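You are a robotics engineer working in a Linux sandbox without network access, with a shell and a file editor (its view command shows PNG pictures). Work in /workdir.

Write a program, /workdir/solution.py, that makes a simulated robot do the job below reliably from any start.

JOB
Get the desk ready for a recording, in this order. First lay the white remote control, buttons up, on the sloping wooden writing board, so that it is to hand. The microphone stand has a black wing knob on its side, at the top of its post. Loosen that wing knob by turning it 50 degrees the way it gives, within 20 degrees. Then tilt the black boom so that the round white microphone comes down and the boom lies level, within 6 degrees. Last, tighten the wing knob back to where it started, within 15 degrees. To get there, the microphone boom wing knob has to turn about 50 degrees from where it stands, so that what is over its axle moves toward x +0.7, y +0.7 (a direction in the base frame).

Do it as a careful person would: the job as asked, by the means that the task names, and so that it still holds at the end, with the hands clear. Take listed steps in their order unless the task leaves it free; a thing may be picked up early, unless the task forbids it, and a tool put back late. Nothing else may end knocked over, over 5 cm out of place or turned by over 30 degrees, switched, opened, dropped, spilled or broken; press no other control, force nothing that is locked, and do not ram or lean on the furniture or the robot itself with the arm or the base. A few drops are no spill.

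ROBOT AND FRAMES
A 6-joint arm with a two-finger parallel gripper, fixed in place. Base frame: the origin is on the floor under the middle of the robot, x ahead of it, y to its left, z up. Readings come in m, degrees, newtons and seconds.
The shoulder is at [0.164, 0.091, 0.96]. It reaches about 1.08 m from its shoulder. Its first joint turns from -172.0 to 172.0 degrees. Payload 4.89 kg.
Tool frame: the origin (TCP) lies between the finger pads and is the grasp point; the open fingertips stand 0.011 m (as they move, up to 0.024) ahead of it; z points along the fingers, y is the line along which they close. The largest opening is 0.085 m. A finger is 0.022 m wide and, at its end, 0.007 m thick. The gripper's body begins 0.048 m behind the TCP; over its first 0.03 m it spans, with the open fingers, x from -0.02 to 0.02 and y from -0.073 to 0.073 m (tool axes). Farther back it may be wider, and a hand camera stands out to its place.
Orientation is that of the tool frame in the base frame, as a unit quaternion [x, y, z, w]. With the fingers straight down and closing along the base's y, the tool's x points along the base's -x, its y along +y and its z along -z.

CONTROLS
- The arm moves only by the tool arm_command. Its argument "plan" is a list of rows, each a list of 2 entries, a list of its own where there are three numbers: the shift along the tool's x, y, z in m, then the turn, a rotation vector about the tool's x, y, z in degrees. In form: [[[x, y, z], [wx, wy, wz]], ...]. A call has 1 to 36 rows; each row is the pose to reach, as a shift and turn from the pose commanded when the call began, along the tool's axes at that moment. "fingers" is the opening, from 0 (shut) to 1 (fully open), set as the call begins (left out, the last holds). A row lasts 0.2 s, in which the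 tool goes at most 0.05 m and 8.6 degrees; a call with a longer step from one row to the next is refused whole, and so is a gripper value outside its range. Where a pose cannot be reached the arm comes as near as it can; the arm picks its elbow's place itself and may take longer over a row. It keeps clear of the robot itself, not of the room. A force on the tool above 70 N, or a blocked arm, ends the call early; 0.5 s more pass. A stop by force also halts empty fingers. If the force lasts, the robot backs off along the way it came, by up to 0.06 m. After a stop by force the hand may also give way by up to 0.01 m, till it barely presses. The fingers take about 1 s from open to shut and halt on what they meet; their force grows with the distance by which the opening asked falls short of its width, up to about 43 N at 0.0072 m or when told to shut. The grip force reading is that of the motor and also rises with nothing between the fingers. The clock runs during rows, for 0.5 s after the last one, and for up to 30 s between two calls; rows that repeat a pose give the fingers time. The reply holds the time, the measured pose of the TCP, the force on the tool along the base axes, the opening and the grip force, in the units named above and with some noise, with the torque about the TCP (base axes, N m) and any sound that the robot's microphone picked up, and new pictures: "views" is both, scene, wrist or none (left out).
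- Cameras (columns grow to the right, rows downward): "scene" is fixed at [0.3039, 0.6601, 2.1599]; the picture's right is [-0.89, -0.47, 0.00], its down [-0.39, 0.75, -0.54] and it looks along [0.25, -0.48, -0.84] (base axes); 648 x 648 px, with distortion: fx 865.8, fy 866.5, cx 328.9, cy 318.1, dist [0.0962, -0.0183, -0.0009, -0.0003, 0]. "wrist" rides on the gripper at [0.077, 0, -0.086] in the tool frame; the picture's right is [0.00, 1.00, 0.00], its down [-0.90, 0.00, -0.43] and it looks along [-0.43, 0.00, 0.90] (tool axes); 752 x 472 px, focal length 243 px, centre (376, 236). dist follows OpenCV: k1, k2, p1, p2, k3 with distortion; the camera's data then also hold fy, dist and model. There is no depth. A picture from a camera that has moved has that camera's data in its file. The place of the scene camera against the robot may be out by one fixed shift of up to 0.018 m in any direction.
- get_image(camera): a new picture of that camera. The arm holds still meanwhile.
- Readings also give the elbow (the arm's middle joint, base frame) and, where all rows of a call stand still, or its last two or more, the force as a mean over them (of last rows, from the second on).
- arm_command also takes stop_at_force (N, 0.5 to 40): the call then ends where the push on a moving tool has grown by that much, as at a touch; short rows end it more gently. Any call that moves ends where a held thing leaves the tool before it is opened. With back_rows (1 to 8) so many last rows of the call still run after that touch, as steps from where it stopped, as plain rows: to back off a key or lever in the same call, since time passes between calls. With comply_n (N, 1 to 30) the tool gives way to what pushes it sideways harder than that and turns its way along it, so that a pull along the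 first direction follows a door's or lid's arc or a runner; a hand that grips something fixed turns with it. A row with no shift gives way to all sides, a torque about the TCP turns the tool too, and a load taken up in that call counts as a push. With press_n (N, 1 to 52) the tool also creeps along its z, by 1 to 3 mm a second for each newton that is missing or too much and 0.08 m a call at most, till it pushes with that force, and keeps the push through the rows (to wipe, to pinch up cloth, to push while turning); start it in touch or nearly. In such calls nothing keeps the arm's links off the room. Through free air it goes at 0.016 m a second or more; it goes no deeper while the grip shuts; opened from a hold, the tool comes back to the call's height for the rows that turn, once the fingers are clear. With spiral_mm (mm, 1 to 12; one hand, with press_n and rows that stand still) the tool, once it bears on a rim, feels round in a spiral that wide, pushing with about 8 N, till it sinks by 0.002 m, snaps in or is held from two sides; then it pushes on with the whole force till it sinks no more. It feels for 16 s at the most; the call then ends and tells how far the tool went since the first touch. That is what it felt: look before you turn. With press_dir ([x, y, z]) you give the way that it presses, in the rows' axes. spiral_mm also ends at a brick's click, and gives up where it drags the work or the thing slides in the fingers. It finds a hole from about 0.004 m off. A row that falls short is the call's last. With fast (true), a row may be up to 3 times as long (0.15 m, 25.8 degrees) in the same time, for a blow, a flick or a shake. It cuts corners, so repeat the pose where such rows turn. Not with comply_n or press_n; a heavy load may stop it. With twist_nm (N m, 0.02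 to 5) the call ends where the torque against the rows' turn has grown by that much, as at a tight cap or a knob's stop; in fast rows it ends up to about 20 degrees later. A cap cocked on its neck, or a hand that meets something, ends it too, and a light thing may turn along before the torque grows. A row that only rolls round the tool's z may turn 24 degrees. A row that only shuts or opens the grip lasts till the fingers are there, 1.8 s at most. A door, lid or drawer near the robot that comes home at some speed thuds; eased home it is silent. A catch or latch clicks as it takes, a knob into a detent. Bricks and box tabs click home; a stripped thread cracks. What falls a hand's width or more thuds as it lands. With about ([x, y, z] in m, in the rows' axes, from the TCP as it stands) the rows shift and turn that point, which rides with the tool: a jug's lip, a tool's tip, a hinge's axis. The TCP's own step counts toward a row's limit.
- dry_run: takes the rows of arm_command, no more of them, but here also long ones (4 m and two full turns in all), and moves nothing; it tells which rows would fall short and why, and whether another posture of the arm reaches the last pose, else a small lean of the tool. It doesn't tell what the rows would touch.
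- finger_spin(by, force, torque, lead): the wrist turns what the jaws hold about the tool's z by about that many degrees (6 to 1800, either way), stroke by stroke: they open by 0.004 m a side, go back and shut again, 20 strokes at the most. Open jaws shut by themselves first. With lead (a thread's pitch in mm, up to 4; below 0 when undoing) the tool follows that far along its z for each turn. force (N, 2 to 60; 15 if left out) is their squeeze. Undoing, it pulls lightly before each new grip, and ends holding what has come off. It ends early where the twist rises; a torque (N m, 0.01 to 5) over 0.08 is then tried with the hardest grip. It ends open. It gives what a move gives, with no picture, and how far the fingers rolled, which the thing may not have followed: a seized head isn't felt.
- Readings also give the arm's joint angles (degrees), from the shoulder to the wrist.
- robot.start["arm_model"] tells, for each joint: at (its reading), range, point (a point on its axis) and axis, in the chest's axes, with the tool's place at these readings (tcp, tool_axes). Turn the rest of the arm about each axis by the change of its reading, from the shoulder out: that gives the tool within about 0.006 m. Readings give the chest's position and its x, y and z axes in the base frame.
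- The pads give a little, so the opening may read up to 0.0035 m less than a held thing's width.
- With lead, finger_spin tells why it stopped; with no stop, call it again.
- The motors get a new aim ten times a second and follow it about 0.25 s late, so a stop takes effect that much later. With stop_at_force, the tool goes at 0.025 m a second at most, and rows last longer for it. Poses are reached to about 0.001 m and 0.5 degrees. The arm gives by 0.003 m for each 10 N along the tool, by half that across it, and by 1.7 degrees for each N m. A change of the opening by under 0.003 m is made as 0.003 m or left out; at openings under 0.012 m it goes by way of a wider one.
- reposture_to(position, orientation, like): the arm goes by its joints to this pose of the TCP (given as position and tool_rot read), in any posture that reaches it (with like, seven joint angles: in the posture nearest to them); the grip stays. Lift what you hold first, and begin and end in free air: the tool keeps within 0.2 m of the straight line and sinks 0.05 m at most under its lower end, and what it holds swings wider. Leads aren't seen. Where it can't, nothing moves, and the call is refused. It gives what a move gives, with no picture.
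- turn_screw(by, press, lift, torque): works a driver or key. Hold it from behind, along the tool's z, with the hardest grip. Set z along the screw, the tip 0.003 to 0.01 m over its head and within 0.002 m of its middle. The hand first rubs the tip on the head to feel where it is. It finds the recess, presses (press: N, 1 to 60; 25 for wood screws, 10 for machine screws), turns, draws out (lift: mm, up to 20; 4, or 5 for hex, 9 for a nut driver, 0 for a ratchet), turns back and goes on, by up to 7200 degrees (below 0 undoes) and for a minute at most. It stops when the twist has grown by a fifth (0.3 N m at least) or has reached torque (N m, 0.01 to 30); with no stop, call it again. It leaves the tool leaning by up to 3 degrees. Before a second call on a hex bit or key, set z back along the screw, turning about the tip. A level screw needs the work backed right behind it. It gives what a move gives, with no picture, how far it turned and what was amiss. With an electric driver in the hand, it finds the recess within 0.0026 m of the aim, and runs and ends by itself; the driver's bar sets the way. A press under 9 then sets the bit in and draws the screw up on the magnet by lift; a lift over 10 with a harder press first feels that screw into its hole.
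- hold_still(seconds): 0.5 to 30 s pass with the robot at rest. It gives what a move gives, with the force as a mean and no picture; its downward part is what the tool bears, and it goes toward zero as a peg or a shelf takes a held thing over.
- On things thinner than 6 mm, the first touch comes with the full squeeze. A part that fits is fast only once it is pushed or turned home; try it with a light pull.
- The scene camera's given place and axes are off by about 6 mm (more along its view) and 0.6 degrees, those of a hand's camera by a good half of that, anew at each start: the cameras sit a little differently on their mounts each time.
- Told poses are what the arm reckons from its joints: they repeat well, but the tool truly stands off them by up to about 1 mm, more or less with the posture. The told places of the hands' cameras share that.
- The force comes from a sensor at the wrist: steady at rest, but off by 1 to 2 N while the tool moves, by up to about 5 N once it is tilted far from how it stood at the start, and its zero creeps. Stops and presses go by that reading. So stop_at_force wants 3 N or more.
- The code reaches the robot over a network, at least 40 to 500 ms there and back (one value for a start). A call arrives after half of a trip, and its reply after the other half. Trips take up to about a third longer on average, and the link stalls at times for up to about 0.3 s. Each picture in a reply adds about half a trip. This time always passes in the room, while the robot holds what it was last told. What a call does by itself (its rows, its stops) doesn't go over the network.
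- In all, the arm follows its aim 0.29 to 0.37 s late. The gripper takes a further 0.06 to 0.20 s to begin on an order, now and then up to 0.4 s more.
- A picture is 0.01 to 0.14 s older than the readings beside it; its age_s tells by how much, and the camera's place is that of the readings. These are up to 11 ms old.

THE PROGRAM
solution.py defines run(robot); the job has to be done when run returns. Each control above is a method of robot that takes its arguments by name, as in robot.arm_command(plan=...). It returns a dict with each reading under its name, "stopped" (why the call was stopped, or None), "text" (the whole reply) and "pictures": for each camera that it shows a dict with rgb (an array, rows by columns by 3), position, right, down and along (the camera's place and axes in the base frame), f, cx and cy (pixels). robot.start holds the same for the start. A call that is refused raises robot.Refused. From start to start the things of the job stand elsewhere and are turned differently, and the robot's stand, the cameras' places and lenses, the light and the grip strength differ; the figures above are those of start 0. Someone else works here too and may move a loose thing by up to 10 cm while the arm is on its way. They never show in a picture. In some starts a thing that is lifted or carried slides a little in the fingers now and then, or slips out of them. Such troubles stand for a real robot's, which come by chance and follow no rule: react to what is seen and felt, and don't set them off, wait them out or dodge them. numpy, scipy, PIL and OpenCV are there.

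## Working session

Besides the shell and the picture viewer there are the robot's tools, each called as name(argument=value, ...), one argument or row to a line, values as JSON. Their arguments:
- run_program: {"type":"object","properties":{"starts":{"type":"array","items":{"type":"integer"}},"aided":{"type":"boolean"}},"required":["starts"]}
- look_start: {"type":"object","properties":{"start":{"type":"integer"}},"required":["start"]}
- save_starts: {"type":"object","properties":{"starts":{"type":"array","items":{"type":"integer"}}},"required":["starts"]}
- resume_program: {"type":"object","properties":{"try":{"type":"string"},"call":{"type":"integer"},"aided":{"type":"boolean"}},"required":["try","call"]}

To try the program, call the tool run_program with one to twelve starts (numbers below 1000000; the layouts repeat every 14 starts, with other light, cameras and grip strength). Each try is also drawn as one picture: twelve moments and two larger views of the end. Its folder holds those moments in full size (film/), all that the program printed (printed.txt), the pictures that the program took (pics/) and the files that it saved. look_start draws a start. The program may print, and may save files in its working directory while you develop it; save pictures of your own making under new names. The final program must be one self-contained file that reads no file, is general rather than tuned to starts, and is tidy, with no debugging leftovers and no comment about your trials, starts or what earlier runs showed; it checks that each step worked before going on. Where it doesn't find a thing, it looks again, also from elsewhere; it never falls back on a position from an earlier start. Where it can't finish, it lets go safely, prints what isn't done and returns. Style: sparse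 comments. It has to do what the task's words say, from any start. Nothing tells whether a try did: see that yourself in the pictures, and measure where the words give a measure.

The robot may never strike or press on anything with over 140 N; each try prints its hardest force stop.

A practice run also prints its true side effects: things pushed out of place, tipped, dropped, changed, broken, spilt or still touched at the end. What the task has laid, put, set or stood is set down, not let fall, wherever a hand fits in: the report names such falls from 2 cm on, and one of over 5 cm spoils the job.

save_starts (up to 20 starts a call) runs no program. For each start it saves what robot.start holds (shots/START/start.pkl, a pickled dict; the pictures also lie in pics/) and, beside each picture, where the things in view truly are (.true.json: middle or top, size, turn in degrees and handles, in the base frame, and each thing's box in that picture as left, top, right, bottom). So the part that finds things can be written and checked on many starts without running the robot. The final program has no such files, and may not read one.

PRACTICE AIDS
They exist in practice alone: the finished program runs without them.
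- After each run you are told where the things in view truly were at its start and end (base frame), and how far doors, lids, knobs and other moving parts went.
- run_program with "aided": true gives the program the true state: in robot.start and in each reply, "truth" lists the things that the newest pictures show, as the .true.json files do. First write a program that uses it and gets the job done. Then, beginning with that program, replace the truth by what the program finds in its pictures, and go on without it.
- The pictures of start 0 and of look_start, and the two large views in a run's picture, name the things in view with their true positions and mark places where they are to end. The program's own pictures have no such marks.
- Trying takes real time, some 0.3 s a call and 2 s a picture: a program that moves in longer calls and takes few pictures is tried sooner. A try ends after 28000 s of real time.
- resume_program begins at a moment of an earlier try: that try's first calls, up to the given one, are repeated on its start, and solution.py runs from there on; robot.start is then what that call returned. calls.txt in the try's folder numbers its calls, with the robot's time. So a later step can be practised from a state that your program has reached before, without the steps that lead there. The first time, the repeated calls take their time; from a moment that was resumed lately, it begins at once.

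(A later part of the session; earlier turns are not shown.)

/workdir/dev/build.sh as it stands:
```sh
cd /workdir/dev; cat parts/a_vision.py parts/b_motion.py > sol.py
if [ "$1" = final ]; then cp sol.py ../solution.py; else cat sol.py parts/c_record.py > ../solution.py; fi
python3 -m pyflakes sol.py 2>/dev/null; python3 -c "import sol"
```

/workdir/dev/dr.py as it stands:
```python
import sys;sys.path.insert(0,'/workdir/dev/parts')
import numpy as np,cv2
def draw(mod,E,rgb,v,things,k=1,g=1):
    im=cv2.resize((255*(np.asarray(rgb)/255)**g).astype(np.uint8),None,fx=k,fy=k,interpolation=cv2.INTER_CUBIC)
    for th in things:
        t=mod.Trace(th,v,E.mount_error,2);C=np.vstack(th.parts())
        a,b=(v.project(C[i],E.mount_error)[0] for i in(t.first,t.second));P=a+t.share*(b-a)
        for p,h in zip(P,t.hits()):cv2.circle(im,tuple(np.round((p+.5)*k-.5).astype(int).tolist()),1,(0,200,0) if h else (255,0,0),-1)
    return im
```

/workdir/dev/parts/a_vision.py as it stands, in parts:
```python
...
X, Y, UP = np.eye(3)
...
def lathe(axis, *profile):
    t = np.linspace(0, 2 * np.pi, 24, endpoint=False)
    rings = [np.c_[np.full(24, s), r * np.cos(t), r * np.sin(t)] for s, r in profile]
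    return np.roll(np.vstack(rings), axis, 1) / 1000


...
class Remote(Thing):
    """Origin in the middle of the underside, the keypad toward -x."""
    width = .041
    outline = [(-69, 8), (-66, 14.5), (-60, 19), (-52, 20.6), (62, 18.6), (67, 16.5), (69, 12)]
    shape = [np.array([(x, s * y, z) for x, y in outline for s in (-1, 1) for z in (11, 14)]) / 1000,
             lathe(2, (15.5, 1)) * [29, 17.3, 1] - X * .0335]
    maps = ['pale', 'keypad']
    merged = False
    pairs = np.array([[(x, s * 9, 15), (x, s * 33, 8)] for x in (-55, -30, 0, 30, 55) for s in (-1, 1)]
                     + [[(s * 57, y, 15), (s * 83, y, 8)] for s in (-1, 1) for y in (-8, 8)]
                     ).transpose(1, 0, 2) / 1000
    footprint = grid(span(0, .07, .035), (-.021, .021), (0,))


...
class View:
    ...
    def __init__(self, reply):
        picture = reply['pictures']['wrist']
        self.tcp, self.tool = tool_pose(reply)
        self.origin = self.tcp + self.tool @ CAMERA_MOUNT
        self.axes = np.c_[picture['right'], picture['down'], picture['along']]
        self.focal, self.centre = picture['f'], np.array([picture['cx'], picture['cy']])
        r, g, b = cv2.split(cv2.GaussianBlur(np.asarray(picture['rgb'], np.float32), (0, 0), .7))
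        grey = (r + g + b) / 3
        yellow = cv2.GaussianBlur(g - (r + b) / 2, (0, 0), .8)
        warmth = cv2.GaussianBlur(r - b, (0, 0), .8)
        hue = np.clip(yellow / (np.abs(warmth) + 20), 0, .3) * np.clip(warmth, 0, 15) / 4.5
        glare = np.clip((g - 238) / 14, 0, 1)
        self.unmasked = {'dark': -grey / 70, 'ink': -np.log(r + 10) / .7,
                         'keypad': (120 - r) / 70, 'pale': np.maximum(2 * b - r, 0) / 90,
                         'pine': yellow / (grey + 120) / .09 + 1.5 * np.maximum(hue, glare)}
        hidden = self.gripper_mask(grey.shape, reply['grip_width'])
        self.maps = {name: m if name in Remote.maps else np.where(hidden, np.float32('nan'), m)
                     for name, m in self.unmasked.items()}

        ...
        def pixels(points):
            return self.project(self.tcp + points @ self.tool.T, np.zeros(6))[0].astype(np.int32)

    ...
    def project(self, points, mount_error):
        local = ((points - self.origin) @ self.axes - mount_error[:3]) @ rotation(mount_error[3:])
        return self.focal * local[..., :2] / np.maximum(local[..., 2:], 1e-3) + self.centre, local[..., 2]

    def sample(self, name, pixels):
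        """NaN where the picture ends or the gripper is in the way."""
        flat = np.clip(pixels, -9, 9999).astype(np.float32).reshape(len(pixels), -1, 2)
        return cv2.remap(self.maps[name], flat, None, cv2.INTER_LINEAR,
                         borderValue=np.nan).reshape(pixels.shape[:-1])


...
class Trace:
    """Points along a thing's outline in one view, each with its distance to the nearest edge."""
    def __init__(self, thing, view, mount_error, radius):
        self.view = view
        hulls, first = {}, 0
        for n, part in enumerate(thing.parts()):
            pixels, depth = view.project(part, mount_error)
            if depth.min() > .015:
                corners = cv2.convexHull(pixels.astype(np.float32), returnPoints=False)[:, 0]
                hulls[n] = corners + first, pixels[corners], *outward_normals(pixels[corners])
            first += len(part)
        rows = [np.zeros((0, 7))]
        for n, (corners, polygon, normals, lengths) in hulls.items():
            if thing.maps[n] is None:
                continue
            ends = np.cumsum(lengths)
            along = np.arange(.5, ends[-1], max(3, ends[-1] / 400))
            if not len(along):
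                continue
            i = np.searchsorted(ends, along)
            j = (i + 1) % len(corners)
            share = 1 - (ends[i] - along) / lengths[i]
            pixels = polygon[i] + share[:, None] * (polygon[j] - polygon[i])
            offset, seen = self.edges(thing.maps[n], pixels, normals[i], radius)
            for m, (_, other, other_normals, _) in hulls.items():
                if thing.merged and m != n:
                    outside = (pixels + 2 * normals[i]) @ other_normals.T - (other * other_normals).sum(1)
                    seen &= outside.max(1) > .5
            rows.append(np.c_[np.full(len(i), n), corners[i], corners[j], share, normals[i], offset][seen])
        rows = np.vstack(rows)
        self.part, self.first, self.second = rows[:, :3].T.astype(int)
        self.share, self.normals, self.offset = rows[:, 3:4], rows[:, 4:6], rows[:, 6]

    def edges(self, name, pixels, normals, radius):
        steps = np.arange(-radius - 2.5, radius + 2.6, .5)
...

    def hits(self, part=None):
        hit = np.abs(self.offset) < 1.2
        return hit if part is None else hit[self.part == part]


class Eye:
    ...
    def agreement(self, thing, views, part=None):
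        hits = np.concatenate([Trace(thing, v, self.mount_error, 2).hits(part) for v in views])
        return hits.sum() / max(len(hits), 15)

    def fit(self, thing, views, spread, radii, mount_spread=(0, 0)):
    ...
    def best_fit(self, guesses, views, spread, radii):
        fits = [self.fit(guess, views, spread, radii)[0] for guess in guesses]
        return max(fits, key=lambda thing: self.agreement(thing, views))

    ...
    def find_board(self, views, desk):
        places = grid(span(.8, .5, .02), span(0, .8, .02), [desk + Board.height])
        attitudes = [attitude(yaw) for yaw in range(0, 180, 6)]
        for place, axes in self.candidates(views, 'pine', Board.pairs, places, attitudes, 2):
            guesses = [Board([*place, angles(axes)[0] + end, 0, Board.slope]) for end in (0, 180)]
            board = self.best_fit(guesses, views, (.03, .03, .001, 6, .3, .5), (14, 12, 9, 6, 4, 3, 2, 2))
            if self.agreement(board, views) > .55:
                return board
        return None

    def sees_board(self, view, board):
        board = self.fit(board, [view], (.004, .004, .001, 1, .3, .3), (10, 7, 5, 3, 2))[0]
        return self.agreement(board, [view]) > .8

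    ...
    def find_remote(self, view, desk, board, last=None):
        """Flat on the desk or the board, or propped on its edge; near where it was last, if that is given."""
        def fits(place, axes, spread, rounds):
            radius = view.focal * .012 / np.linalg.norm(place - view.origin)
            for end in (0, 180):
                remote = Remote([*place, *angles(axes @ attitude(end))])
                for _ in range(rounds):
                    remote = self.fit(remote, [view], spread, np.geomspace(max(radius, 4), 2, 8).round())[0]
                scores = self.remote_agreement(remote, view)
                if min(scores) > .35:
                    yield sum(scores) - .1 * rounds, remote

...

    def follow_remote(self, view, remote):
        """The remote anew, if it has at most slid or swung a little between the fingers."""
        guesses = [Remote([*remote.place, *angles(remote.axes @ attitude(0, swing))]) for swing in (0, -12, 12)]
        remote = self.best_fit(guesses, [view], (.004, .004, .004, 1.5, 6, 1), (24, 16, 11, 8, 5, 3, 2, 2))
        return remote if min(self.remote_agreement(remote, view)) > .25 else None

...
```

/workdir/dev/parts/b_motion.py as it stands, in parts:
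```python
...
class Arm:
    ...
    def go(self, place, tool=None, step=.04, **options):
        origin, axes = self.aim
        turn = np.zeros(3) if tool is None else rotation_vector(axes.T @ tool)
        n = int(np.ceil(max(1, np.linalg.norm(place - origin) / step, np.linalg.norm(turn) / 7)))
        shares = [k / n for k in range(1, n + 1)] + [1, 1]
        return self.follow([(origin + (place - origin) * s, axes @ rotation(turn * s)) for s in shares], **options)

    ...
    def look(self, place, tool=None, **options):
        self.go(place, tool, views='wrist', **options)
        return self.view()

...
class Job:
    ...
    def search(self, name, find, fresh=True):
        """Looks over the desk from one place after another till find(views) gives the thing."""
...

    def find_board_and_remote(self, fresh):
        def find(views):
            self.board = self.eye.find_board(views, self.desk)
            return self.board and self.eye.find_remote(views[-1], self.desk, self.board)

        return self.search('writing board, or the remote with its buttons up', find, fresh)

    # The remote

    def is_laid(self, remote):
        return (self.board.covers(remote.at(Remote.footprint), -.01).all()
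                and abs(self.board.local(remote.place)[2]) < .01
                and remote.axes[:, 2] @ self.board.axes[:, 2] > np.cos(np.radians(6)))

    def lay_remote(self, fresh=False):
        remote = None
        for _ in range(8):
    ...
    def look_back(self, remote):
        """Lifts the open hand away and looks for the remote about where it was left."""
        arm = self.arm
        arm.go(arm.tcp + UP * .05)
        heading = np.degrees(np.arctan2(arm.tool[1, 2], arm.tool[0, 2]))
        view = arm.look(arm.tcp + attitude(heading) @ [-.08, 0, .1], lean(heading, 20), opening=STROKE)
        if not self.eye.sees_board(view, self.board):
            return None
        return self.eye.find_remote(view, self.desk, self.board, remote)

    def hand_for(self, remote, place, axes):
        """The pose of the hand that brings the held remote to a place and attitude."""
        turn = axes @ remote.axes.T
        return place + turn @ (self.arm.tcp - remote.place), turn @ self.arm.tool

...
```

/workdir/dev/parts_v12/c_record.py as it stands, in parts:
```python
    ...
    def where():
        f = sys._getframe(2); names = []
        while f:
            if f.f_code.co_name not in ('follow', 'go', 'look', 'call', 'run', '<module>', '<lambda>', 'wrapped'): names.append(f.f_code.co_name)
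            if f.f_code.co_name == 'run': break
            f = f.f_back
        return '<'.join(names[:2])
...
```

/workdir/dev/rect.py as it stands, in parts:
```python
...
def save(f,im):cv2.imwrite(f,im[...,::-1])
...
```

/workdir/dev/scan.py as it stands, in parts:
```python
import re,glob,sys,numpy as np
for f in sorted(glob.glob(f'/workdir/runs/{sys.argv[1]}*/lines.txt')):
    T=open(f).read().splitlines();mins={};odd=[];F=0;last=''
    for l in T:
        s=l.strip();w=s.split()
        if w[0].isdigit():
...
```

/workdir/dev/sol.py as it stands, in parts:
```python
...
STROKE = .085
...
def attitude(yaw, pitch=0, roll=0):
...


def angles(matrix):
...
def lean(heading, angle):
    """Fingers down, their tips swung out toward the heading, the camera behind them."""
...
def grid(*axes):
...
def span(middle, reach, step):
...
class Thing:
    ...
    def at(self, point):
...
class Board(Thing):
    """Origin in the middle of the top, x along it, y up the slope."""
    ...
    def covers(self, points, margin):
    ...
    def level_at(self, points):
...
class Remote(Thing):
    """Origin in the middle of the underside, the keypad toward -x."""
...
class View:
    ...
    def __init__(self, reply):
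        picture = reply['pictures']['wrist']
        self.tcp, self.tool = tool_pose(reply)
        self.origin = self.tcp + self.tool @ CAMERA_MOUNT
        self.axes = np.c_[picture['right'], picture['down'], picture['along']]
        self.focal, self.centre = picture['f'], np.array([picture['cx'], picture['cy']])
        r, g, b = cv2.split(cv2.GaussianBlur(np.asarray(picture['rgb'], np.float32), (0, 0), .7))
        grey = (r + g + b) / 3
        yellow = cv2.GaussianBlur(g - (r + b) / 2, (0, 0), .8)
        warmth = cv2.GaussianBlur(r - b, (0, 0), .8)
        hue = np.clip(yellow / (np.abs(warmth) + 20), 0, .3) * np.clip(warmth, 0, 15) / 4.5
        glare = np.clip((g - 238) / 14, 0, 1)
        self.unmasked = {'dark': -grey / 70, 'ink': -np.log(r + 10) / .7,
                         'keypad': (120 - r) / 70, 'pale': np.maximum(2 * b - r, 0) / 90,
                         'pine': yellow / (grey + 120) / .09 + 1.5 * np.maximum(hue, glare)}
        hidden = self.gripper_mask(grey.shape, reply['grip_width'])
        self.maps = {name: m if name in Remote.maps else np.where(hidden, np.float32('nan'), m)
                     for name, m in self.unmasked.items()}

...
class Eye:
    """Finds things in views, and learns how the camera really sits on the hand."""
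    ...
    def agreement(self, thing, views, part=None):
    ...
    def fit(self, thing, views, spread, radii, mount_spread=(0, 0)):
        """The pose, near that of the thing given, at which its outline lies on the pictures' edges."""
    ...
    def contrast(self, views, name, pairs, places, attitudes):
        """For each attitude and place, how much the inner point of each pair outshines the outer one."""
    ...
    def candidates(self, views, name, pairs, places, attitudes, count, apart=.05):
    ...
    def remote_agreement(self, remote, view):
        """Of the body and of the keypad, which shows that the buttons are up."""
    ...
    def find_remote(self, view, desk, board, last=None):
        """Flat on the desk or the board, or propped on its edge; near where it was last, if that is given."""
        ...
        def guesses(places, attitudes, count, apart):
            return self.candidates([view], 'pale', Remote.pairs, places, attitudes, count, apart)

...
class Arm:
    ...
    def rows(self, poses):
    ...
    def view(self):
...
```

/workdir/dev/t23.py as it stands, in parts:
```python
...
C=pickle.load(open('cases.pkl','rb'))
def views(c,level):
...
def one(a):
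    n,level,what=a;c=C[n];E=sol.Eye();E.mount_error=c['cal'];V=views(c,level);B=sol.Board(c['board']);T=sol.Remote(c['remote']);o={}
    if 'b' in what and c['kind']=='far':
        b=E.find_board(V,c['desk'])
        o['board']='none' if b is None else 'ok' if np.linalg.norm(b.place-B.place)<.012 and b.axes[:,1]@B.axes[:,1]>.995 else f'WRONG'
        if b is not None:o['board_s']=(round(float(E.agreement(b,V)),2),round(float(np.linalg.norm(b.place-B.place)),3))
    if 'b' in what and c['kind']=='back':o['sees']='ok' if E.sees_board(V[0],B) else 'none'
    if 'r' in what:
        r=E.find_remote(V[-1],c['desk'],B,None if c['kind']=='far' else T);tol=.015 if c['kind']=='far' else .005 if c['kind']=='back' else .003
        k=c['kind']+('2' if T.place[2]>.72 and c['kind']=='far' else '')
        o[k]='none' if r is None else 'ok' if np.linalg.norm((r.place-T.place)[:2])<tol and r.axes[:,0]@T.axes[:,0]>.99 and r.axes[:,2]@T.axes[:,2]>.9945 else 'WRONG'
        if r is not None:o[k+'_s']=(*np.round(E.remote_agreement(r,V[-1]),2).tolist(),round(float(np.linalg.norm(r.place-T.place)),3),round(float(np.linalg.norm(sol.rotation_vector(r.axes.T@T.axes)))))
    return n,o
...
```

```bash
cd /workdir/dev && cp -r parts parts_v17 && sed -i "s/else .005 if c\['kind'\]=='back'/else .01 if c['kind']=='back'/" t23.py && python3 - <<'E'
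p='parts/a_vision.py';s=open(p).read()
def rep(a,b):
    global s
    assert s.count(a)==1,a
    s=s.replace(a,b)
rep('''        self.unmasked = {'dark': -grey / 70, 'ink': -np.log(r + 10) / .7,
                         'keypad': (120 - r) / 70, 'pale': np.maximum(2 * b - r, 0) / 90,
''','''        red, blue = (c + 3 * np.maximum(c - 228, 0) for c in (r, b))  # clipped highlights stretched again
        self.unmasked = {'dark': -grey / 70, 'ink': -np.log(r + 10) / .7, 'glare': glare,
                         'keypad': (120 - red) / 70, 'pale': np.maximum(2 * blue - red, 0) / 90,
''')
rep('''            rows.append(np.c_[np.full(len(i), n), corners[i], corners[j], share, normals[i], offset][seen])
''','''            glare = view.sample('glare', pixels[:, None] + normals[i, None] * [[-4], [0], [4]]).min(1)
            rows.append(np.c_[np.full(len(i), n), corners[i], corners[j], share, normals[i], offset, glare][seen])
''')
rep("rows = [np.zeros((0, 7))]","rows = [np.zeros((0, 8))]")
rep('''        self.share, self.normals, self.offset = rows[:, 3:4], rows[:, 4:6], rows[:, 6]
''','''        self.share, self.normals, self.offset = rows[:, 3:4], rows[:, 4:6], rows[:, 6]
        self.glare = rows[:, 7] > .5
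''')
rep('''    def hits(self, part=None):
        hit = np.abs(self.offset) < 1.2
        return hit if part is None else hit[self.part == part]
''','''    def tally(self, part=None):
        """Points on an edge, and points in all; those lost in glare count for less."""
        hit = np.abs(self.offset) < 1.2
        weight = np.where(self.glare & ~hit, .45, 1)
        mine = slice(None) if part is None else self.part == part
        return hit[mine].sum(), weight[mine].sum()
''')
rep('''        hits = np.concatenate([Trace(thing, v, self.mount_error, 2).hits(part) for v in views])
        return hits.sum() / max(len(hits), 15)
''','''        hits, points = np.sum([Trace(thing, v, self.mount_error, 2).tally(part) for v in views], 0)
        return hits / max(points, 15)
''')
open(p,'w').write(s)
E
sed -i 's/t.hits()/np.abs(t.offset)<1.2/' dr.py; sh build.sh; export OMP_NUM_THREADS=1 OPENBLAS_NUM_THREADS=1; time python3 t23.py br real 0 250 265
```

```text
real {'board': {'none': 11, 'ok': 13, 'WRONG': 4}, 'far': {'none': 2, 'ok': 6}, 'near': {'ok': 2}, 'sees': {'none': 1}, 'back': {'ok': 1}, 'far2': {'none': 18, 'ok': 2}} 
  lowest {'far': [1.45, 1.55, 1.62], 'board': [0.63, 0.66, 0.66], 'near': [1.42, 1.78], 'back': [1.73], 'far2': [1.2, 1.32]} 
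  wrong 14:board(0.6, 0.014) 21:board(0.65, 0.014) 24:board(0.76, 0.015) 27:board(0.7, 0.014)
0 {'board': {'ok': 42}, 'far': {'ok': 21}, 'near': {'ok': 38, 'WRONG': 1, 'none': 1}, 'sees': {'ok': 19, 'none': 1}, 'back': {'ok': 18, 'WRONG': 2}, 'far2': {'ok': 21}} 
  lowest {'board': [0.62, 0.71, 0.71], 'far': [1.42, 1.44, 1.45], 'near': [1.4, 1.41, 1.42], 'back': [1.52, 1.54, 1.56], 'far2': [1.37, 1.38, 1.38]} 
  wrong 60:back(0.97, 0.52, 0.014, 2) 63:near(0.97, 0.47, 0.006, 2) 110:back(0.95, 0.64, 0.014, 12)
250 {'board': {'none': 12, 'ok': 30}, 'far': {'ok': 21}, 'near': {'ok': 34, 'WRONG': 4, 'none': 2}, 'sees': {'none': 11, 'ok': 9}, 'back': {'ok': 18, 'WRONG': 1, 'none': 1}, 'far2': {'none': 10, 'ok': 11}} 
  lowest {'far': [1.63, 1.65, 1.66], 'near': [1.24, 1.38, 1.39], 'back': [1.33, 1.33, 1.34], 'board': [0.57, 0.59, 0.59], 'far2': [1.41, 1.5, 1.53]} 
  wrong 48:near(0.84, 0.51, 0.005, 2) 64:near(0.88, 0.49, 0.005, 2) 74:near(0.36, 1.0, 0.069, 179) 80:back(0.78, 0.51, 0.007, 6) 123:near(0.96, 0.49, 0.007, 2)
265 {'board': {'none': 20, 'ok': 22}, 'far': {'ok': 20, 'none': 1}, 'near': {'ok': 37, 'none': 1, 'WRONG': 2}, 'sees': {'none': 15, 'ok': 5}, 'back': {'none': 6, 'ok': 10, 'WRONG': 4}, 'far2': {'none': 15, 'ok': 6}} 
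  lowest {'far': [1.39, 1.46, 1.56], 'near': [1.32, 1.33, 1.37], 'board': [0.57, 0.57, 0.58], 'back': [1.39, 1.44, 1.5], 'far2': [1.42, 1.47, 1.51]} 
  wrong 55:back(0.79, 0.74, 0.01, 8) 70:back(0.83, 0.74, 0.007, 9) 95:back(0.9, 0.74, 0.005, 7) 110:back(0.58, 0.37, 0.002, 7) 119:near(0.39, 1.0, 0.069, 180) 124:near(0.83, 0.4, 0.005, 2)
real	3m46.985s
user	6m57.779s
sys	0m29.619s
```

```bash
cd /workdir/dev && python3 - <<'E'
p='parts/a_vision.py';s=open(p).read()
def rep(a,b):
    global s
    assert s.count(a)==1,a
    s=s.replace(a,b)
rep('''        red, blue = (c + 3 * np.maximum(c - 228, 0) for c in (r, b))  # clipped highlights stretched again
        self.unmasked = {'dark': -grey / 70, 'ink': -np.log(r + 10) / .7, 'glare': glare,
                         'keypad': (120 - red) / 70, 'pale': np.maximum(2 * blue - red, 0) / 90,
''','''        pale = np.maximum(2 * b - r, 0) / 90
        tint = np.clip((b - 238) / 14, 0, 1) * np.clip((g - r - 4) / 18, 0, 1)  # an overexposed keypad
        self.unmasked = {'dark': -grey / 70, 'ink': -np.log(r + 10) / .7, 'glare': glare,
                         'keypad': (120 - r) / 70 + .7 * tint, 'pale': pale, 'remote': pale + tint,
''')
rep("m if name in Remote.maps else","m if name in ('remote', *Remote.maps) else")
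rep("self.candidates([view], 'pale', Remote.pairs","self.candidates([view], 'remote', Remote.pairs")
open(p,'w').write(s)
E
sh build.sh; export OMP_NUM_THREADS=1 OPENBLAS_NUM_THREADS=1; time python3 t23.py r real 0 250 265
cat > t24.py <<'E'
import sol,t23,dr,cv2,numpy as np,sys
from PIL import Image
np.set_printoptions(precision=3,suppress=True,linewidth=200)
ims=[]
for n,lv in ((0,0),(5,0),(8,0),(50,265),(61,265),(66,265)):
    c=t23.C[n]
    if c['kind']!='far':n+=1;c=t23.C[n]
    while c['kind']!='far':n+=1;c=t23.C[n]
    E=sol.Eye();E.mount_error=c['cal'];V=t23.views(c,lv);B=sol.Board(c['board'])
    places=sol.grid(sol.span(.8,.5,.02),sol.span(0,.8,.02),[c['desk']+B.height]);att=[sol.attitude(y) for y in range(0,180,6)]
    cs=list(E.candidates(V,'pine',B.pairs,places,att,3))
    f=E.fit(B,V,(.004,.004,.001,1,.3,.3),(5,3,2,2))[0]
    print(n,c['st'],c['i'],'true',B.pose[[0,1,3]],[round(float(E.agreement(f,[v])),2) for v in V],E.contrast(V,'pine',B.pairs,B.place[None],[sol.attitude(B.pose[3])])[0],[(p[:2],round(sol.angles(a)[0]),E.contrast(V,'pine',B.pairs,p[None],[a])[0]) for p,a in cs])
    v=V[-1];im=cv2.imdecode(c['R'][-1]['pictures']['wrist']['rgb'],1).astype(float)
    if lv:im=np.clip(im*lv/c['p85'],0,255)
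    a=dr.draw(sol,E,im,v,[f],1,2);m=np.repeat(np.clip(np.nan_to_num(v.maps['pine'])*70+40,0,255).astype(np.uint8)[...,None],3,2)
    ims.append(np.hstack([a[:300,:376],m[:300,:376]]))
Image.fromarray(np.vstack([np.hstack(ims[i:i+2]) for i in range(0,6,2)])).save('o.png')
E
python3 t24.py
```

```text
real {'far': {'none': 4, 'WRONG': 1, 'ok': 3}, 'near': {'ok': 2}, 'back': {'ok': 1}, 'far2': {'none': 19, 'WRONG': 1}} 
  lowest {'far': [1.45, 1.69, 1.77], 'near': [1.57, 1.74], 'back': [1.71]} 
  wrong 1:far(0.45, 0.71, 0.68, 71) 21:far2(0.5, 0.38, 0.168, 178)
0 {'far': {'ok': 21}, 'near': {'ok': 40}, 'back': {'ok': 20}, 'far2': {'ok': 20, 'none': 1}} 
  lowest {'far': [1.67, 1.68, 1.72], 'near': [1.71, 1.73, 1.75], 'back': [1.73, 1.74, 1.74], 'far2': [1.65, 1.65, 1.67]} 
  wrong 
250 {'far': {'ok': 21}, 'near': {'ok': 40}, 'back': {'WRONG': 2, 'ok': 17, 'none': 1}, 'far2': {'none': 16, 'ok': 5}} 
  lowest {'far': [1.2, 1.33, 1.42], 'near': [1.59, 1.59, 1.62], 'back': [1.25, 1.45, 1.47], 'far2': [1.32, 1.55, 1.65]} 
  wrong 34:back(0.67, 0.62, 0.008, 13) 60:back(0.78, 0.36, 0.009, 9)
265 {'far': {'ok': 21}, 'near': {'ok': 39, 'none': 1}, 'back': {'none': 6, 'ok': 12, 'WRONG': 2}, 'far2': {'none': 18, 'ok': 3}} 
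  lowest {'far': [1.22, 1.37, 1.44], 'near': [1.51, 1.52, 1.57], 'back': [1.13, 1.47, 1.54], 'far2': [1.15, 1.3, 1.64]} 
  wrong 95:back(0.82, 0.89, 0.007, 7) 110:back(0.65, 0.37, 0.008, 12)
0 151208 3 true [  1.003  -0.367 313.6  ] [0.42, 0.57] [0.58] [(array([ 1.02, -0.38]), 132, array([0.618])), (array([ 1.02, -0.28]), 48, array([0.497])), (array([ 0.9 , -0.18]), 36, array([0.468]))]
5 151208 13 true [  1.003  -0.367 313.6  ] [0.46, 0.52] [0.557] [(array([ 1.02, -0.38]), 132, array([0.641])), (array([ 1.02, -0.28]), 48, array([0.511])), (array([ 0.92, -0.18]), 42, array([0.464]))]
11 151208 36 true [  1.003  -0.367 313.6  ] [0.46, 0.61] [0.592] [(array([ 1.02, -0.38]), 132, array([0.688])), (array([ 1.02, -0.28]), 48, array([0.522])), (array([ 0.68, -0.04]), 132, array([0.469]))]
50 12 66 true [  1.009  -0.353 307.5  ] [0.56, 0.58] [0.553] [(array([ 1.02, -0.36]), 126, array([0.622])), (array([ 1.02, -0.28]), 42, array([0.515])), (array([ 0.96, -0.4 ]), 120, array([0.507]))]
61 8 66 true [  1.01   -0.363 313.9  ] [0.58, 0.54] [0.56] [(array([ 1.02, -0.38]), 132, array([0.62])), (array([ 1.02, -0.28]), 48, array([0.521])), (array([ 0.92, -0.18]), 42, array([0.475]))]
66 11 67 true [  1.031  -0.356 322.9  ] [0.59, 0.69] [0.441] [(array([ 1.02, -0.28]), 48, array([0.545])), (array([ 1.02, -0.38]), 138, array([0.533])), (array([ 0.68, -0.02]), 162, array([0.512]))]
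real	1m37.220s
user	3m11.186s
sys	0m0.555s
```

View /workdir/dev/o.png

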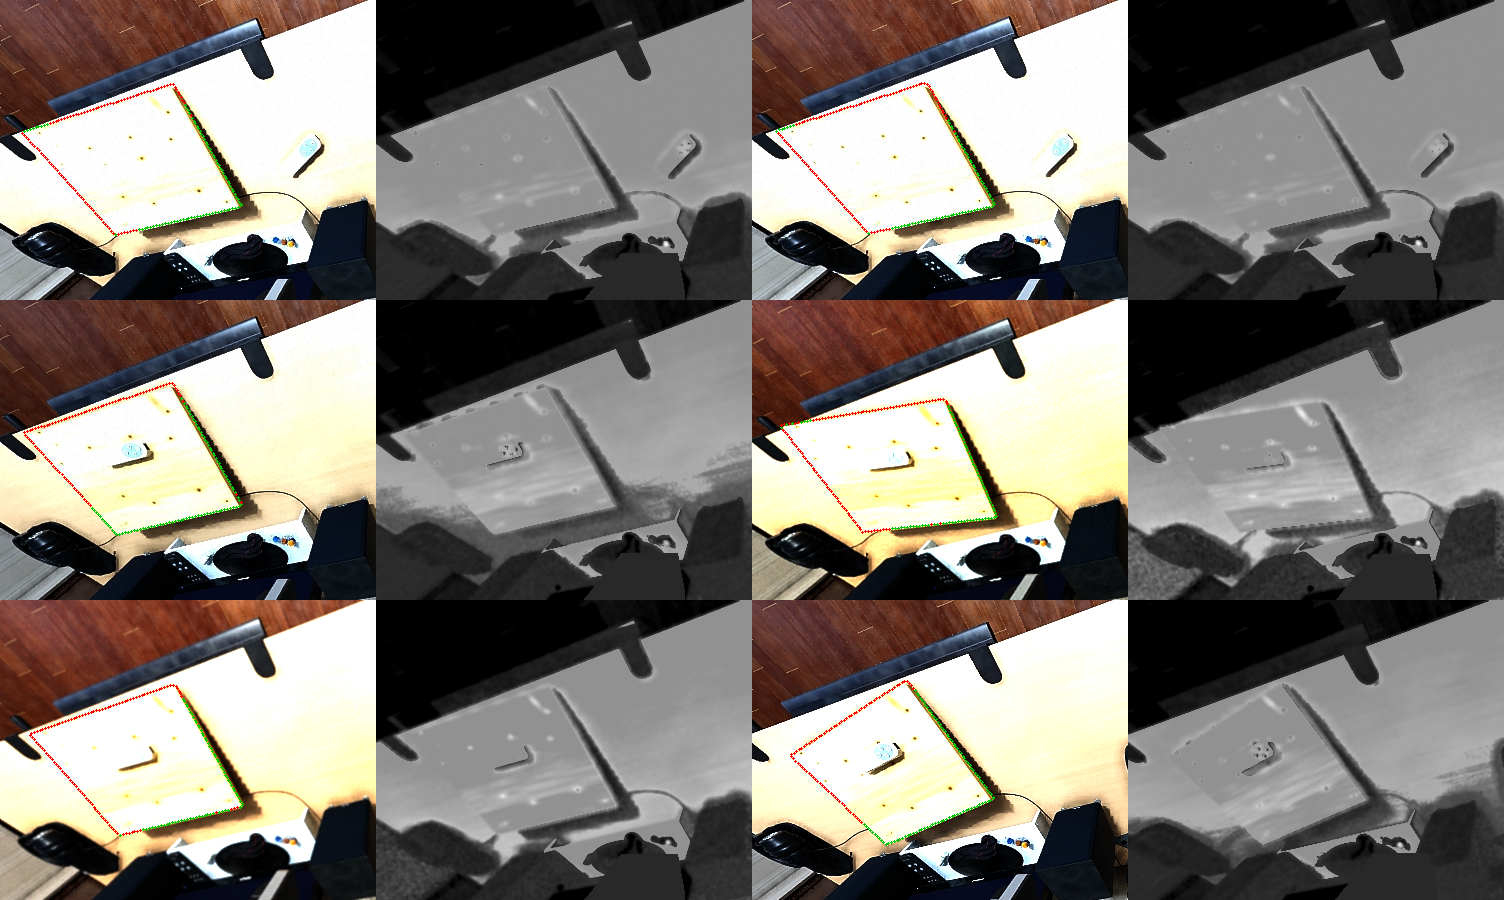

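```bash
cd /workdir/dev && cat > t25.py <<'E'
import sol,t23,numpy as np,sys
np.set_printoptions(precision=2,suppress=True,linewidth=200)
for n,c in enumerate(t23.C):
    if c['st']!=151208 or c['kind']!='far' or n>17:continue
    E=sol.Eye();E.mount_error=c['cal'];v=t23.views(c,0)[-1];B=sol.Board(c['board']);T=sol.Remote(c['remote'])
    f=E.fit(T,[v],(.01,.01,.004,8,3,2),(4,3,3,2,2))[0]
    places=sol.grid(sol.span(.75,.45,.008),sol.span(0,.7,.008),[c['desk']]);places[:,2]=np.where(B.covers(places,0),B.level_at(places),c['desk'])
    att=[sol.attitude(y) for y in range(0,180,10)]
    S=E.contrast([v],'remote',T.pairs,places,att).max(0);near=np.linalg.norm(places-T.place,axis=1)<.02
    cs=[round(float(np.linalg.norm(p-T.place)),2) for p,a in E.candidates([v],'remote',T.pairs,places,att,8)]
    print(n,c['i'],np.array(E.remote_agreement(f,v)),round(float(np.linalg.norm(f.place-T.place)),3),'true %.2f best %.2f'%(S[near].max(),S.max()),cs)
E
python3 t25.py; grep -h "find_remote \[" /workdir/runs/0{09,10,11}*/lines.txt | awk '{print $NF}' | tr -d '[]' | sort -n | head -30 | tr '\n' ' '; ls /workdir/runs | cut -c1-3 | uniq -c | tr '\n' ' '; cat t3.py
```

```text
0 3 [0.61 0.68] 0.002 true 0.68 best 0.77 [0.59, 0.4, 0.37, 0.42, 0.7, 0.57, 0.0, 0.32]
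1 4 [0.61 0.78] 0.001 true 0.62 best 0.83 [0.51, 0.62, 0.52, 0.43, 0.76, 0.7, 0.4, 0.81]
2 5 [0.88 0.79] 0.001 true 0.81 best 0.81 [0.0, 0.36, 0.59, 0.42, 0.36, 0.71, 0.4, 0.3]
3 6 [0.78 0.81] 0.001 true 0.77 best 0.92 [0.63, 0.45, 0.59, 0.67, 0.0, 0.43, 0.55, 0.37]
4 7 [0.7  0.81] 0.001 true 0.79 best 0.86 [0.59, 0.0, 0.43, 0.42, 0.28, 0.38, 0.69, 0.35]
5 13 [0.54 0.68] 0.001 true 0.63 best 0.78 [0.59, 0.4, 0.37, 0.42, 0.55, 0.71, 0.34, 0.32]
6 14 [0.88 0.81] 0.001 true 0.82 best 0.91 [0.45, 0.63, 0.59, 0.37, 0.0, 0.43, 0.68, 0.37]
7 15 [0.96 0.81] 0.002 true 0.91 best 0.91 [0.0, 0.59, 0.43, 0.41, 0.36, 0.28, 0.36, 0.68]
11 36 [0.69 0.77] 0.003 true 0.62 best 0.85 [0.34, 0.52, 0.43, 0.47, 0.94, 1.07, 0.84, 0.49]
12 37 [0.6  0.33] 0.001 true 0.21 best 0.93 [0.87, 0.88, 0.92, 0.88, 0.96, 0.51, 0.34, 0.36]
13 38 [0.43 0.07] 0.001 true 0.55 best 0.86 [0.84, 0.5, 0.35, 0.42, 0.56, 1.04, 0.89, 0.45]
14 39 [0.6 0.8] 0.001 true 0.58 best 0.82 [0.36, 0.49, 0.44, 0.56, 0.59, 0.48, 0.38, 0.17]
15 44 [0.6 0.6] 0.002 true 0.62 best 0.79 [0.94, 0.34, 1.07, 0.47, 0.84, 0.91, 0.37, 0.52]
16 45 [0.47 0.  ] 0.001 true 0.18 best 0.91 [0.88, 0.5, 0.91, 0.34, 0.92, 0.97, 0.44, 0.88]
17 46 [0.62 0.67] 0.002 true 0.67 best 0.89 [0.35, 0.85, 0.44, 0.56, 0.53, 0.39, 0.42, 0.89]
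0.39 0.42 0.48 0.49 0.53 0.56 0.57 0.59 0.6 0.62 0.67 0.67 0.69 0.69 0.71 0.72 0.72 0.72 0.73 0.76 0.77 0.77 0.78 0.81 0.81 0.82 0.83 0.83 0.83 0.84       1 002       1 003       1 004       5 005       1 006       1 007       8 008      12 009       4 010       4 011      12 012       6 013       6 014       4 015       4 016      12 017       1 018 import sol,rl,re,glob,numpy as np,sys,time
from t2 import calof
np.set_printoptions(precision=1,suppress=True,linewidth=200)
def one(st):
    out=[]
    L=rl.load(st);E=sol.Eye();E.mount_error,t=calof(st)
    rem=None;last=None
    for l in t.splitlines():
        m=re.match(r'(\d+) t',l)
        if m:last=int(m[1]);continue
        a=re.findall(r'\[.*?\]',l);s=l.strip()
        if s.startswith('find_stand ['):desk=eval(a[0])[2]-.272
        if s.startswith('find_board ['):board=sol.Board(eval(a[0])+eval(a[1]))
        if s.startswith('follow_remote ['):rem=sol.Remote(eval(a[0])+eval(a[1]))
        if s.startswith('read_knob ['):E.mount_error=np.array(eval(a[-1]))*([1e-3]*3+[1]*3)
        if s.startswith('find_remote'):
            v=sol.View(L[last]);t0=time.time()
            r=E.find_remote(v,desk,board,None if L[last]['tag'].startswith('search') else rem)
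            if a:rem=sol.Remote(eval(a[0])+eval(a[1]))
            out.append(f"{st} {last} {L[last]['tag'][:8]} {time.time()-t0:.1f}s "+('NONE' if r is None else f"{[round(float(E.agreement(r,[v],p)),2) for p in(0,1)]} {rem.local(r.place)*1e3} {sol.rotation_vector(rem.axes.T@r.axes)}"))
    return out
if __name__=='__main__':
    from multiprocessing import Pool
    for o in Pool(2).map(one,[int(a) for a in sys.argv[1:]]):print('\n'.join(o[:11]))
```

```bash
cd /workdir/dev && python3 - <<'E'
p='parts/a_vision.py';s=open(p).read()
def rep(a,b):
    global s
    assert s.count(a)==1,a
    s=s.replace(a,b)
rep('''        pale = np.maximum(2 * b - r, 0) / 90
''','')
rep('''        self.unmasked = {'dark': -grey / 70, 'ink': -np.log(r + 10) / .7, 'glare': glare,
                         'keypad': (120 - r) / 70 + .7 * tint, 'pale': pale, 'remote': pale + tint,
''','''        self.unmasked = {'dark': -grey / 70, 'ink': -np.log(r + 10) / .7, 'glare': glare, 'tint': tint,
                         'keypad': (120 - r) / 70 + .7 * tint, 'pale': np.maximum(2 * b - r, 0) / 90,
''')
rep("m if name in ('remote', *Remote.maps) else","m if name in Remote.maps else")
rep('''    shape = [np.array([(x, s * y, z) for x, y in outline for s in (-1, 1) for z in (11, 14)]) / 1000,
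             lathe(2, (15.5, 1)) * [29, 17.3, 1] - X * .0335]
''','''    keypad = -X * .0335
    oval = lathe(2, (15.5, 1)) * [29, 17.3, 1]
    shape = [np.array([(x, s * y, z) for x, y in outline for s in (-1, 1) for z in (11, 14)]) / 1000,
             oval + keypad]
''')
rep('''    footprint = grid(span(0, .07, .035)''','''    keypad_pairs = oval[::2] * np.array([[[.7, .7, 1]], [[1.4, 1.4, 1]]])
    footprint = grid(span(0, .07, .035)''')
old=s[s.index("        for place, axes in self.candidates(views, 'pine'"):s.index("    def sees_board")]
rep(old,'''        guesses = [Board([*place, angles(axes)[0] + end, 0, Board.slope]) for end in (0, 180)
                   for place, axes in likely]
        board = self.best_fit(guesses, views, (.03, .03, .001, 6, .3, .5), (14, 12, 9, 6, 4, 3, 2, 2))
        return board if self.agreement(board, views) > .55 else None

''')
rep('''        guesses = [Board([*place, angles(axes)[0] + end, 0, Board.slope]) for end in (0, 180)
                   for place, axes in likely]
''','''        guesses = [Board([*place, angles(axes)[0] + end, 0, Board.slope])
                   for place, axes in self.candidates(views, 'pine', Board.pairs, places, attitudes, 2)
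                   for end in (0, 180)]
''')
old=s[s.index("        def fits(place, axes, spread, rounds):"):s.index("    def follow_remote")]
rep(old,'''        def fits(place, axes, spread, rounds, anchor=(0, 0, 0)):
            radius = view.focal * .012 / np.linalg.norm(place - view.origin)
            for turned in (axes, axes @ attitude(180)):
                remote = Remote([*place - turned @ anchor, *angles(turned)])
                for _ in range(rounds):
                    remote = self.fit(remote, [view], spread, np.geomspace(max(radius, 4), 2, 8).round())[0]
                scores = self.remote_agreement(remote, view)
                if min(scores) > .35 and (last is not None or sum(scores) > 1.2):
                    yield sum(scores) - .1 * rounds, remote

        def flat_fits(name, pairs, places, count, anchor):
            attitudes = [attitude(yaw) for yaw in range(0, 180, 10)]
            for place, axes in self.candidates([view], name, pairs, places, attitudes, count):
                if board.covers(place, 0):
                    axes = board.axes @ attitude(-board.pose[3]) @ axes
                yield from fits(place, axes, (.01, .01, .004, 8, 3, 2), 1, anchor)

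        middle, reach = ((.75, 0), (.45, .7)) if last is None else (last.place, (.13, .13))
        places = grid(span(middle[0], reach[0], .008), span(middle[1], reach[1], .008), [desk])
        edge = places[board.covers(places, .08) & ~board.covers(places, -.02)] + UP * .02
        places[:, 2] = np.where(board.covers(places, 0), board.level_at(places), desk)
        tinted = view.sample('tint', view.project(places + UP * .015, self.mount_error)[0]) > .2
        found = [*flat_fits('pale', Remote.pairs, places, 3, (0, 0, 0)),
                 *flat_fits('tint', Remote.keypad_pairs, places[tinted], 3, Remote.keypad)]
        attitudes = [board.axes @ attitude(yaw, -16) for yaw in range(0, 360, 10)]
        propped = list(self.candidates([view], 'pale', Remote.pairs, edge, attitudes, 2, .012))
        if last is not None and board.covers(last.place, .08):
            propped.append((last.place, last.axes))
        for (place, axes), roll in itertools.product(propped, (0, -10, 10)):
            found += fits(place, axes @ attitude(0, 0, roll), (.01, .01, .01, 8, 8, 8), 2)
        return max(found, key=lambda case: case[0])[1] if found else None

''')
open(p,'w').write(s)
p='parts/b_motion.py';s=open(p).read()
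rep('''        if not self.eye.sees_board(view, self.board):
            return None
''','''        if not self.eye.sees_board(view, self.board):
            self.board = self.search('writing board', lambda views: self.eye.find_board(views, self.desk))
''')
open(p,'w').write(s)
E
sh build.sh; export OMP_NUM_THREADS=1 OPENBLAS_NUM_THREADS=1; time python3 t23.py br real 0 250 265
```

```text
real {'board': {'none': 11, 'ok': 13, 'WRONG': 4}, 'far': {'ok': 7, 'none': 1}, 'near': {'ok': 2}, 'sees': {'none': 1}, 'back': {'ok': 1}, 'far2': {'ok': 7, 'none': 13}} 
  lowest {'far': [1.22, 1.29, 1.43], 'board': [0.63, 0.66, 0.66], 'near': [1.57, 1.74], 'back': [1.73], 'far2': [1.21, 1.25, 1.34]} 
  wrong 14:board(0.6, 0.014) 21:board(0.65, 0.014) 24:board(0.76, 0.015) 27:board(0.7, 0.014)
0 {'board': {'ok': 42}, 'far': {'ok': 21}, 'near': {'ok': 40}, 'sees': {'ok': 19, 'none': 1}, 'back': {'ok': 20}, 'far2': {'ok': 21}} 
  lowest {'board': [0.62, 0.71, 0.71], 'far': [1.67, 1.68, 1.72], 'near': [1.71, 1.73, 1.75], 'back': [1.73, 1.74, 1.74], 'far2': [1.61, 1.65, 1.65]} 
  wrong 
250 {'board': {'none': 12, 'ok': 30}, 'far': {'ok': 20, 'none': 1}, 'near': {'ok': 40}, 'sees': {'none': 11, 'ok': 9}, 'back': {'WRONG': 1, 'ok': 18, 'none': 1}, 'far2': {'none': 10, 'ok': 11}} 
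  lowest {'far': [1.35, 1.57, 1.58], 'near': [1.59, 1.59, 1.62], 'back': [1.1, 1.29, 1.4], 'board': [0.57, 0.59, 0.59], 'far2': [1.32, 1.35, 1.5]} 
  wrong 34:back(0.67, 0.62, 0.008, 13)
265 {'board': {'none': 20, 'ok': 22}, 'far': {'ok': 21}, 'near': {'ok': 40}, 'sees': {'none': 15, 'ok': 5}, 'back': {'none': 6, 'ok': 12, 'WRONG': 2}, 'far2': {'none': 16, 'ok': 4, 'WRONG': 1}} 
  lowest {'far': [1.22, 1.37, 1.4], 'near': [1.53, 1.56, 1.58], 'board': [0.57, 0.57, 0.58], 'back': [1.13, 1.43, 1.54], 'far2': [1.29, 1.48, 1.66]} 
  wrong 56:far2(0.53, 0.8, 0.073, 173) 95:back(0.82, 0.89, 0.007, 7) 110:back(0.65, 0.37, 0.008, 12)
real	3m48.100s
user	7m4.663s
sys	0m26.983s
```

```bash
cd /workdir/dev && cat > t25.py <<'E'
import sol,t23,numpy as np,sys
np.set_printoptions(precision=2,suppress=True,linewidth=200)
for n,c in enumerate(t23.C):
    if c['st']!=151208 or c['kind']!='far' or not 10<n<22:continue
    E=sol.Eye();E.mount_error=c['cal'];v=t23.views(c,0)[-1];B=sol.Board(c['board']);T=sol.Remote(c['remote'])
    f=E.fit(T,[v],(.01,.01,.004,8,3,2),(4,3,3,2,2))[0];K=T.at(T.keypad)
    places=sol.grid(sol.span(.75,.45,.008),sol.span(0,.7,.008),[c['desk']]);places[:,2]=np.where(B.covers(places,0),B.level_at(places),c['desk'])
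    att=[sol.attitude(y) for y in range(0,180,10)]
    t=v.sample('tint',v.project(places+sol.UP*.015,E.mount_error)[0]);near=np.linalg.norm(places-K,axis=1)<.015
    cs=[(round(float(np.linalg.norm(p-K)),3),round(sol.angles(a)[0]),round(float(E.contrast([v],'tint',T.keypad_pairs,p[None],[a])[0,0]),2)) for p,a in E.candidates([v],'tint',T.keypad_pairs,places[t>.2],att,5)]
    r=E.find_remote(v,c['desk'],B)
    print(n,c['i'],np.array(E.remote_agreement(f,v)),'tint %.2f'%np.nanmax(t[near]),cs,r is not None)
E
python3 t25.py
```

```text
11 36 [0.69 0.77] tint 1.00 [(0.002, 140, 0.82), (0.384, 60, 0.49), (0.506, 70, 0.38), (0.47, 30, 0.37), (0.468, 80, 0.26)] True
12 37 [0.6  0.33] tint nan [(0.49, 20, 0.32), (0.949, 0, 0.17), (0.972, 10, 0.17), (0.408, 100, 0.16), (1.024, 10, 0.15)] False
13 38 [0.43 0.07] tint 0.76 [(0.002, 140, 0.35), (0.519, 10, 0.26), (0.588, 150, 0.24), (0.893, 90, 0.23), (0.831, 170, 0.17)] False
14 39 [0.6 0.8] tint 1.00 [(0.002, 140, 0.79), (0.581, 20, 0.6), (0.411, 70, 0.53), (0.541, 20, 0.46), (0.476, 100, 0.38)] True
15 44 [0.6 0.6] tint 1.00 [(0.002, 140, 0.62), (0.402, 70, 0.29), (0.928, 70, 0.21), (0.47, 30, 0.19), (0.431, 120, 0.17)] False
16 45 [0.47 0.  ] tint nan [(0.501, 170, 0.48), (0.38, 60, 0.4), (0.426, 120, 0.35), (0.448, 90, 0.24), (1.059, 90, 0.18)] False
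17 46 [0.62 0.67] tint 0.98 [(0.399, 30, 0.74), (0.002, 150, 0.71), (0.53, 170, 0.55), (0.552, 10, 0.52), (0.503, 110, 0.48)] False
18 51 [0.59 0.56] tint 1.00 [(0.013, 150, 0.58), (0.399, 130, 0.29), (0.464, 90, 0.22), (0.928, 70, 0.2), (0.905, 0, 0.14)] False
19 52 [0.6  0.33] tint nan [(0.494, 20, 0.48), (0.405, 100, 0.22), (0.967, 60, 0.2), (0.03, 160, 0.16), (0.945, 50, 0.16)] False
20 53 [0.53 0.8 ] tint 1.00 [(0.002, 150, 0.79), (0.53, 160, 0.51), (0.54, 30, 0.51), (0.399, 20, 0.48), (0.489, 120, 0.41)] False
21 54 [0.66 1.  ] tint 1.00 [(0.002, 140, 0.83), (0.418, 160, 0.58), (0.581, 20, 0.56), (0.548, 80, 0.55), (0.504, 30, 0.47)] True/workdir/dev/t25.py:12: RuntimeWarning: All-NaN slice encountered
  print(n,c['i'],np.array(E.remote_agreement(f,v)),'tint %.2f'%np.nanmax(t[near]),cs,r is not None)
```

```bash
cd /workdir/dev && python3 - <<'E'
p='parts/b_motion.py';s=open(p).read()
def rep(a,b):
    global s
    assert s.count(a)==1,a
    s=s.replace(a,b)
old=s[s.index("    def find_board_and_remote"):s.index("    # The remote\n")]
rep(old,'''    def find_board(self, fresh=True):
        self.board = self.search('writing board', lambda views: self.eye.find_board(views, self.desk), fresh)

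    def find_board_and_remote(self, fresh):
        self.find_board(fresh)
        return self.search('remote with its buttons up',
                           lambda views: self.eye.find_remote(views[-1], self.desk, self.board), fresh=False)

''')
old=s[s.index("        arm.go(arm.tcp + UP * .05)\n"):s.index("    def hand_for")]
rep(old,'''        close = arm.look(arm.tcp + UP * .05)
        heading = np.degrees(np.arctan2(arm.tool[1, 2], arm.tool[0, 2]))
        wide = arm.look(arm.tcp + attitude(heading) @ [-.08, 0, .1], lean(heading, 20), opening=STROKE)
        if not self.eye.sees_board(wide, self.board):
            self.find_board()
        return (self.eye.find_remote(wide, self.desk, self.board, remote)
                or self.eye.find_remote(close, self.desk, self.board, remote))

''')
open(p,'w').write(s)
E
cat > parts/f_gain.py <<'E'

# ---- development test: the wrist pictures are made brighter or darker
_run3 = run
def run(robot):
    p85 = {0: 205, 1: 197, 2: 168, 3: 182, 4: 191, 5: 214, 6: 178, 7: 195, 8: 202, 9: 192, 10: 207, 11: 230, 12: 180, 13: 204}
    gain = []
    class Lit:
        Refused = robot.Refused; start = robot.start
        def __getattr__(s, name):
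            def call(**k):
                r = getattr(robot, name)(**k)
                p = r.get('pictures', {}).get('wrist')
                if p:
                    if not gain and r['position'][2] > 1.25 and Rotation.from_quat(r['tool_rot']).as_matrix()[0, 2] > .1:
                        gain.append(LEVEL / np.percentile(np.asarray(p['rgb']).mean(2), 85)); print('gain', round(gain[0], 2))
                    p['rgb'] = np.clip(np.asarray(p['rgb']) * (gain[0] if gain else LEVEL / 195), 0, 255).round().astype(np.uint8)
                return r
            return call
    _run3(Lit())
E
sh build.sh
```

```text
(no output)
```

run_program(
  starts=[151208],
)

```text
start 151208: the program ran to its end; ended at 217 s after 76 calls; force stops 0; side effects: none; picture: runs/020_start151208/film.png
truly, at the start (base frame, m): white remote control middle [0.765, -0.016, 0.715], turned 72.0 degrees; wooden writing slope middle [1.011, -0.366, 0.741], turned -46.0 degrees; microphone boom wing knob middle [0.6, 0.285, 0.979], turned to 0.0 degrees (shut 0.0, open 90.0); microphone boom middle [0.639, 0.271, 1.013], turned to 25.0 degrees (shut 0.0, open 35.0); microphone boom swivel middle [0.62, 0.265, 0.977], turned to -0.0 degrees (shut 0.0, open 60.0)
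truly, at the end (base frame, m): white remote control middle [0.964, -0.401, 0.745], turned 44.0 degrees; wooden writing slope middle [1.011, -0.366, 0.741], turned -46.0 degrees; microphone boom wing knob middle [0.6, 0.285, 0.979], turned to 1.0 degrees (shut 0.0, open 90.0); microphone boom middle [0.647, 0.28, 1.003], turned to 0.6 degrees (shut 0.0, open 35.0)
truly, parts that move: microphone boom wing knob turns from 0 (shut) to 90 (open) degrees: 0 at the start, 0 to 49.6 on the way, 1 at the end; microphone boom turns from 0 (shut) to 35 (open) degrees: 25 at the start, 0.6 to 25 on the way, 0.6 at the end; microphone boom swivel turns from 0 (shut) to 60 (open) degrees: -0 at the start, -0 to 0.1 on the way, 0 at the end; pop filter turns from 0 (shut) to 45 (open) degrees: 0 at the start, 0 to 0 on the way, 0 at the end; microphone turns from 0 (shut) to 30 (open) degrees: -0 at the start, -0.3 to -0 on the way, -0.3 at the end; white remote's mode button slides from 0 (shut) to 1 (open) mm: -0 at the start, -0 to -0 on the way, -0 at the end; white remote's cooler button slides from 0 (shut) to 1 (open) mm: -0 at the start, -0 to -0 on the way, -0 at the end; white remote's warmer button slides from 0 (shut) to 1 (open) mm: -0 at the start, -0 to -0 on the way, -0 at the end
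The remote lies on the board, the boom is level and the knob is tight.
```

```bash
cd /workdir/dev && python3 scan.py 019 | cut -c1-900; (echo "LEVEL=255"; cat parts/f_gain.py) >> ../solution.py
```

```text
(no output)
```

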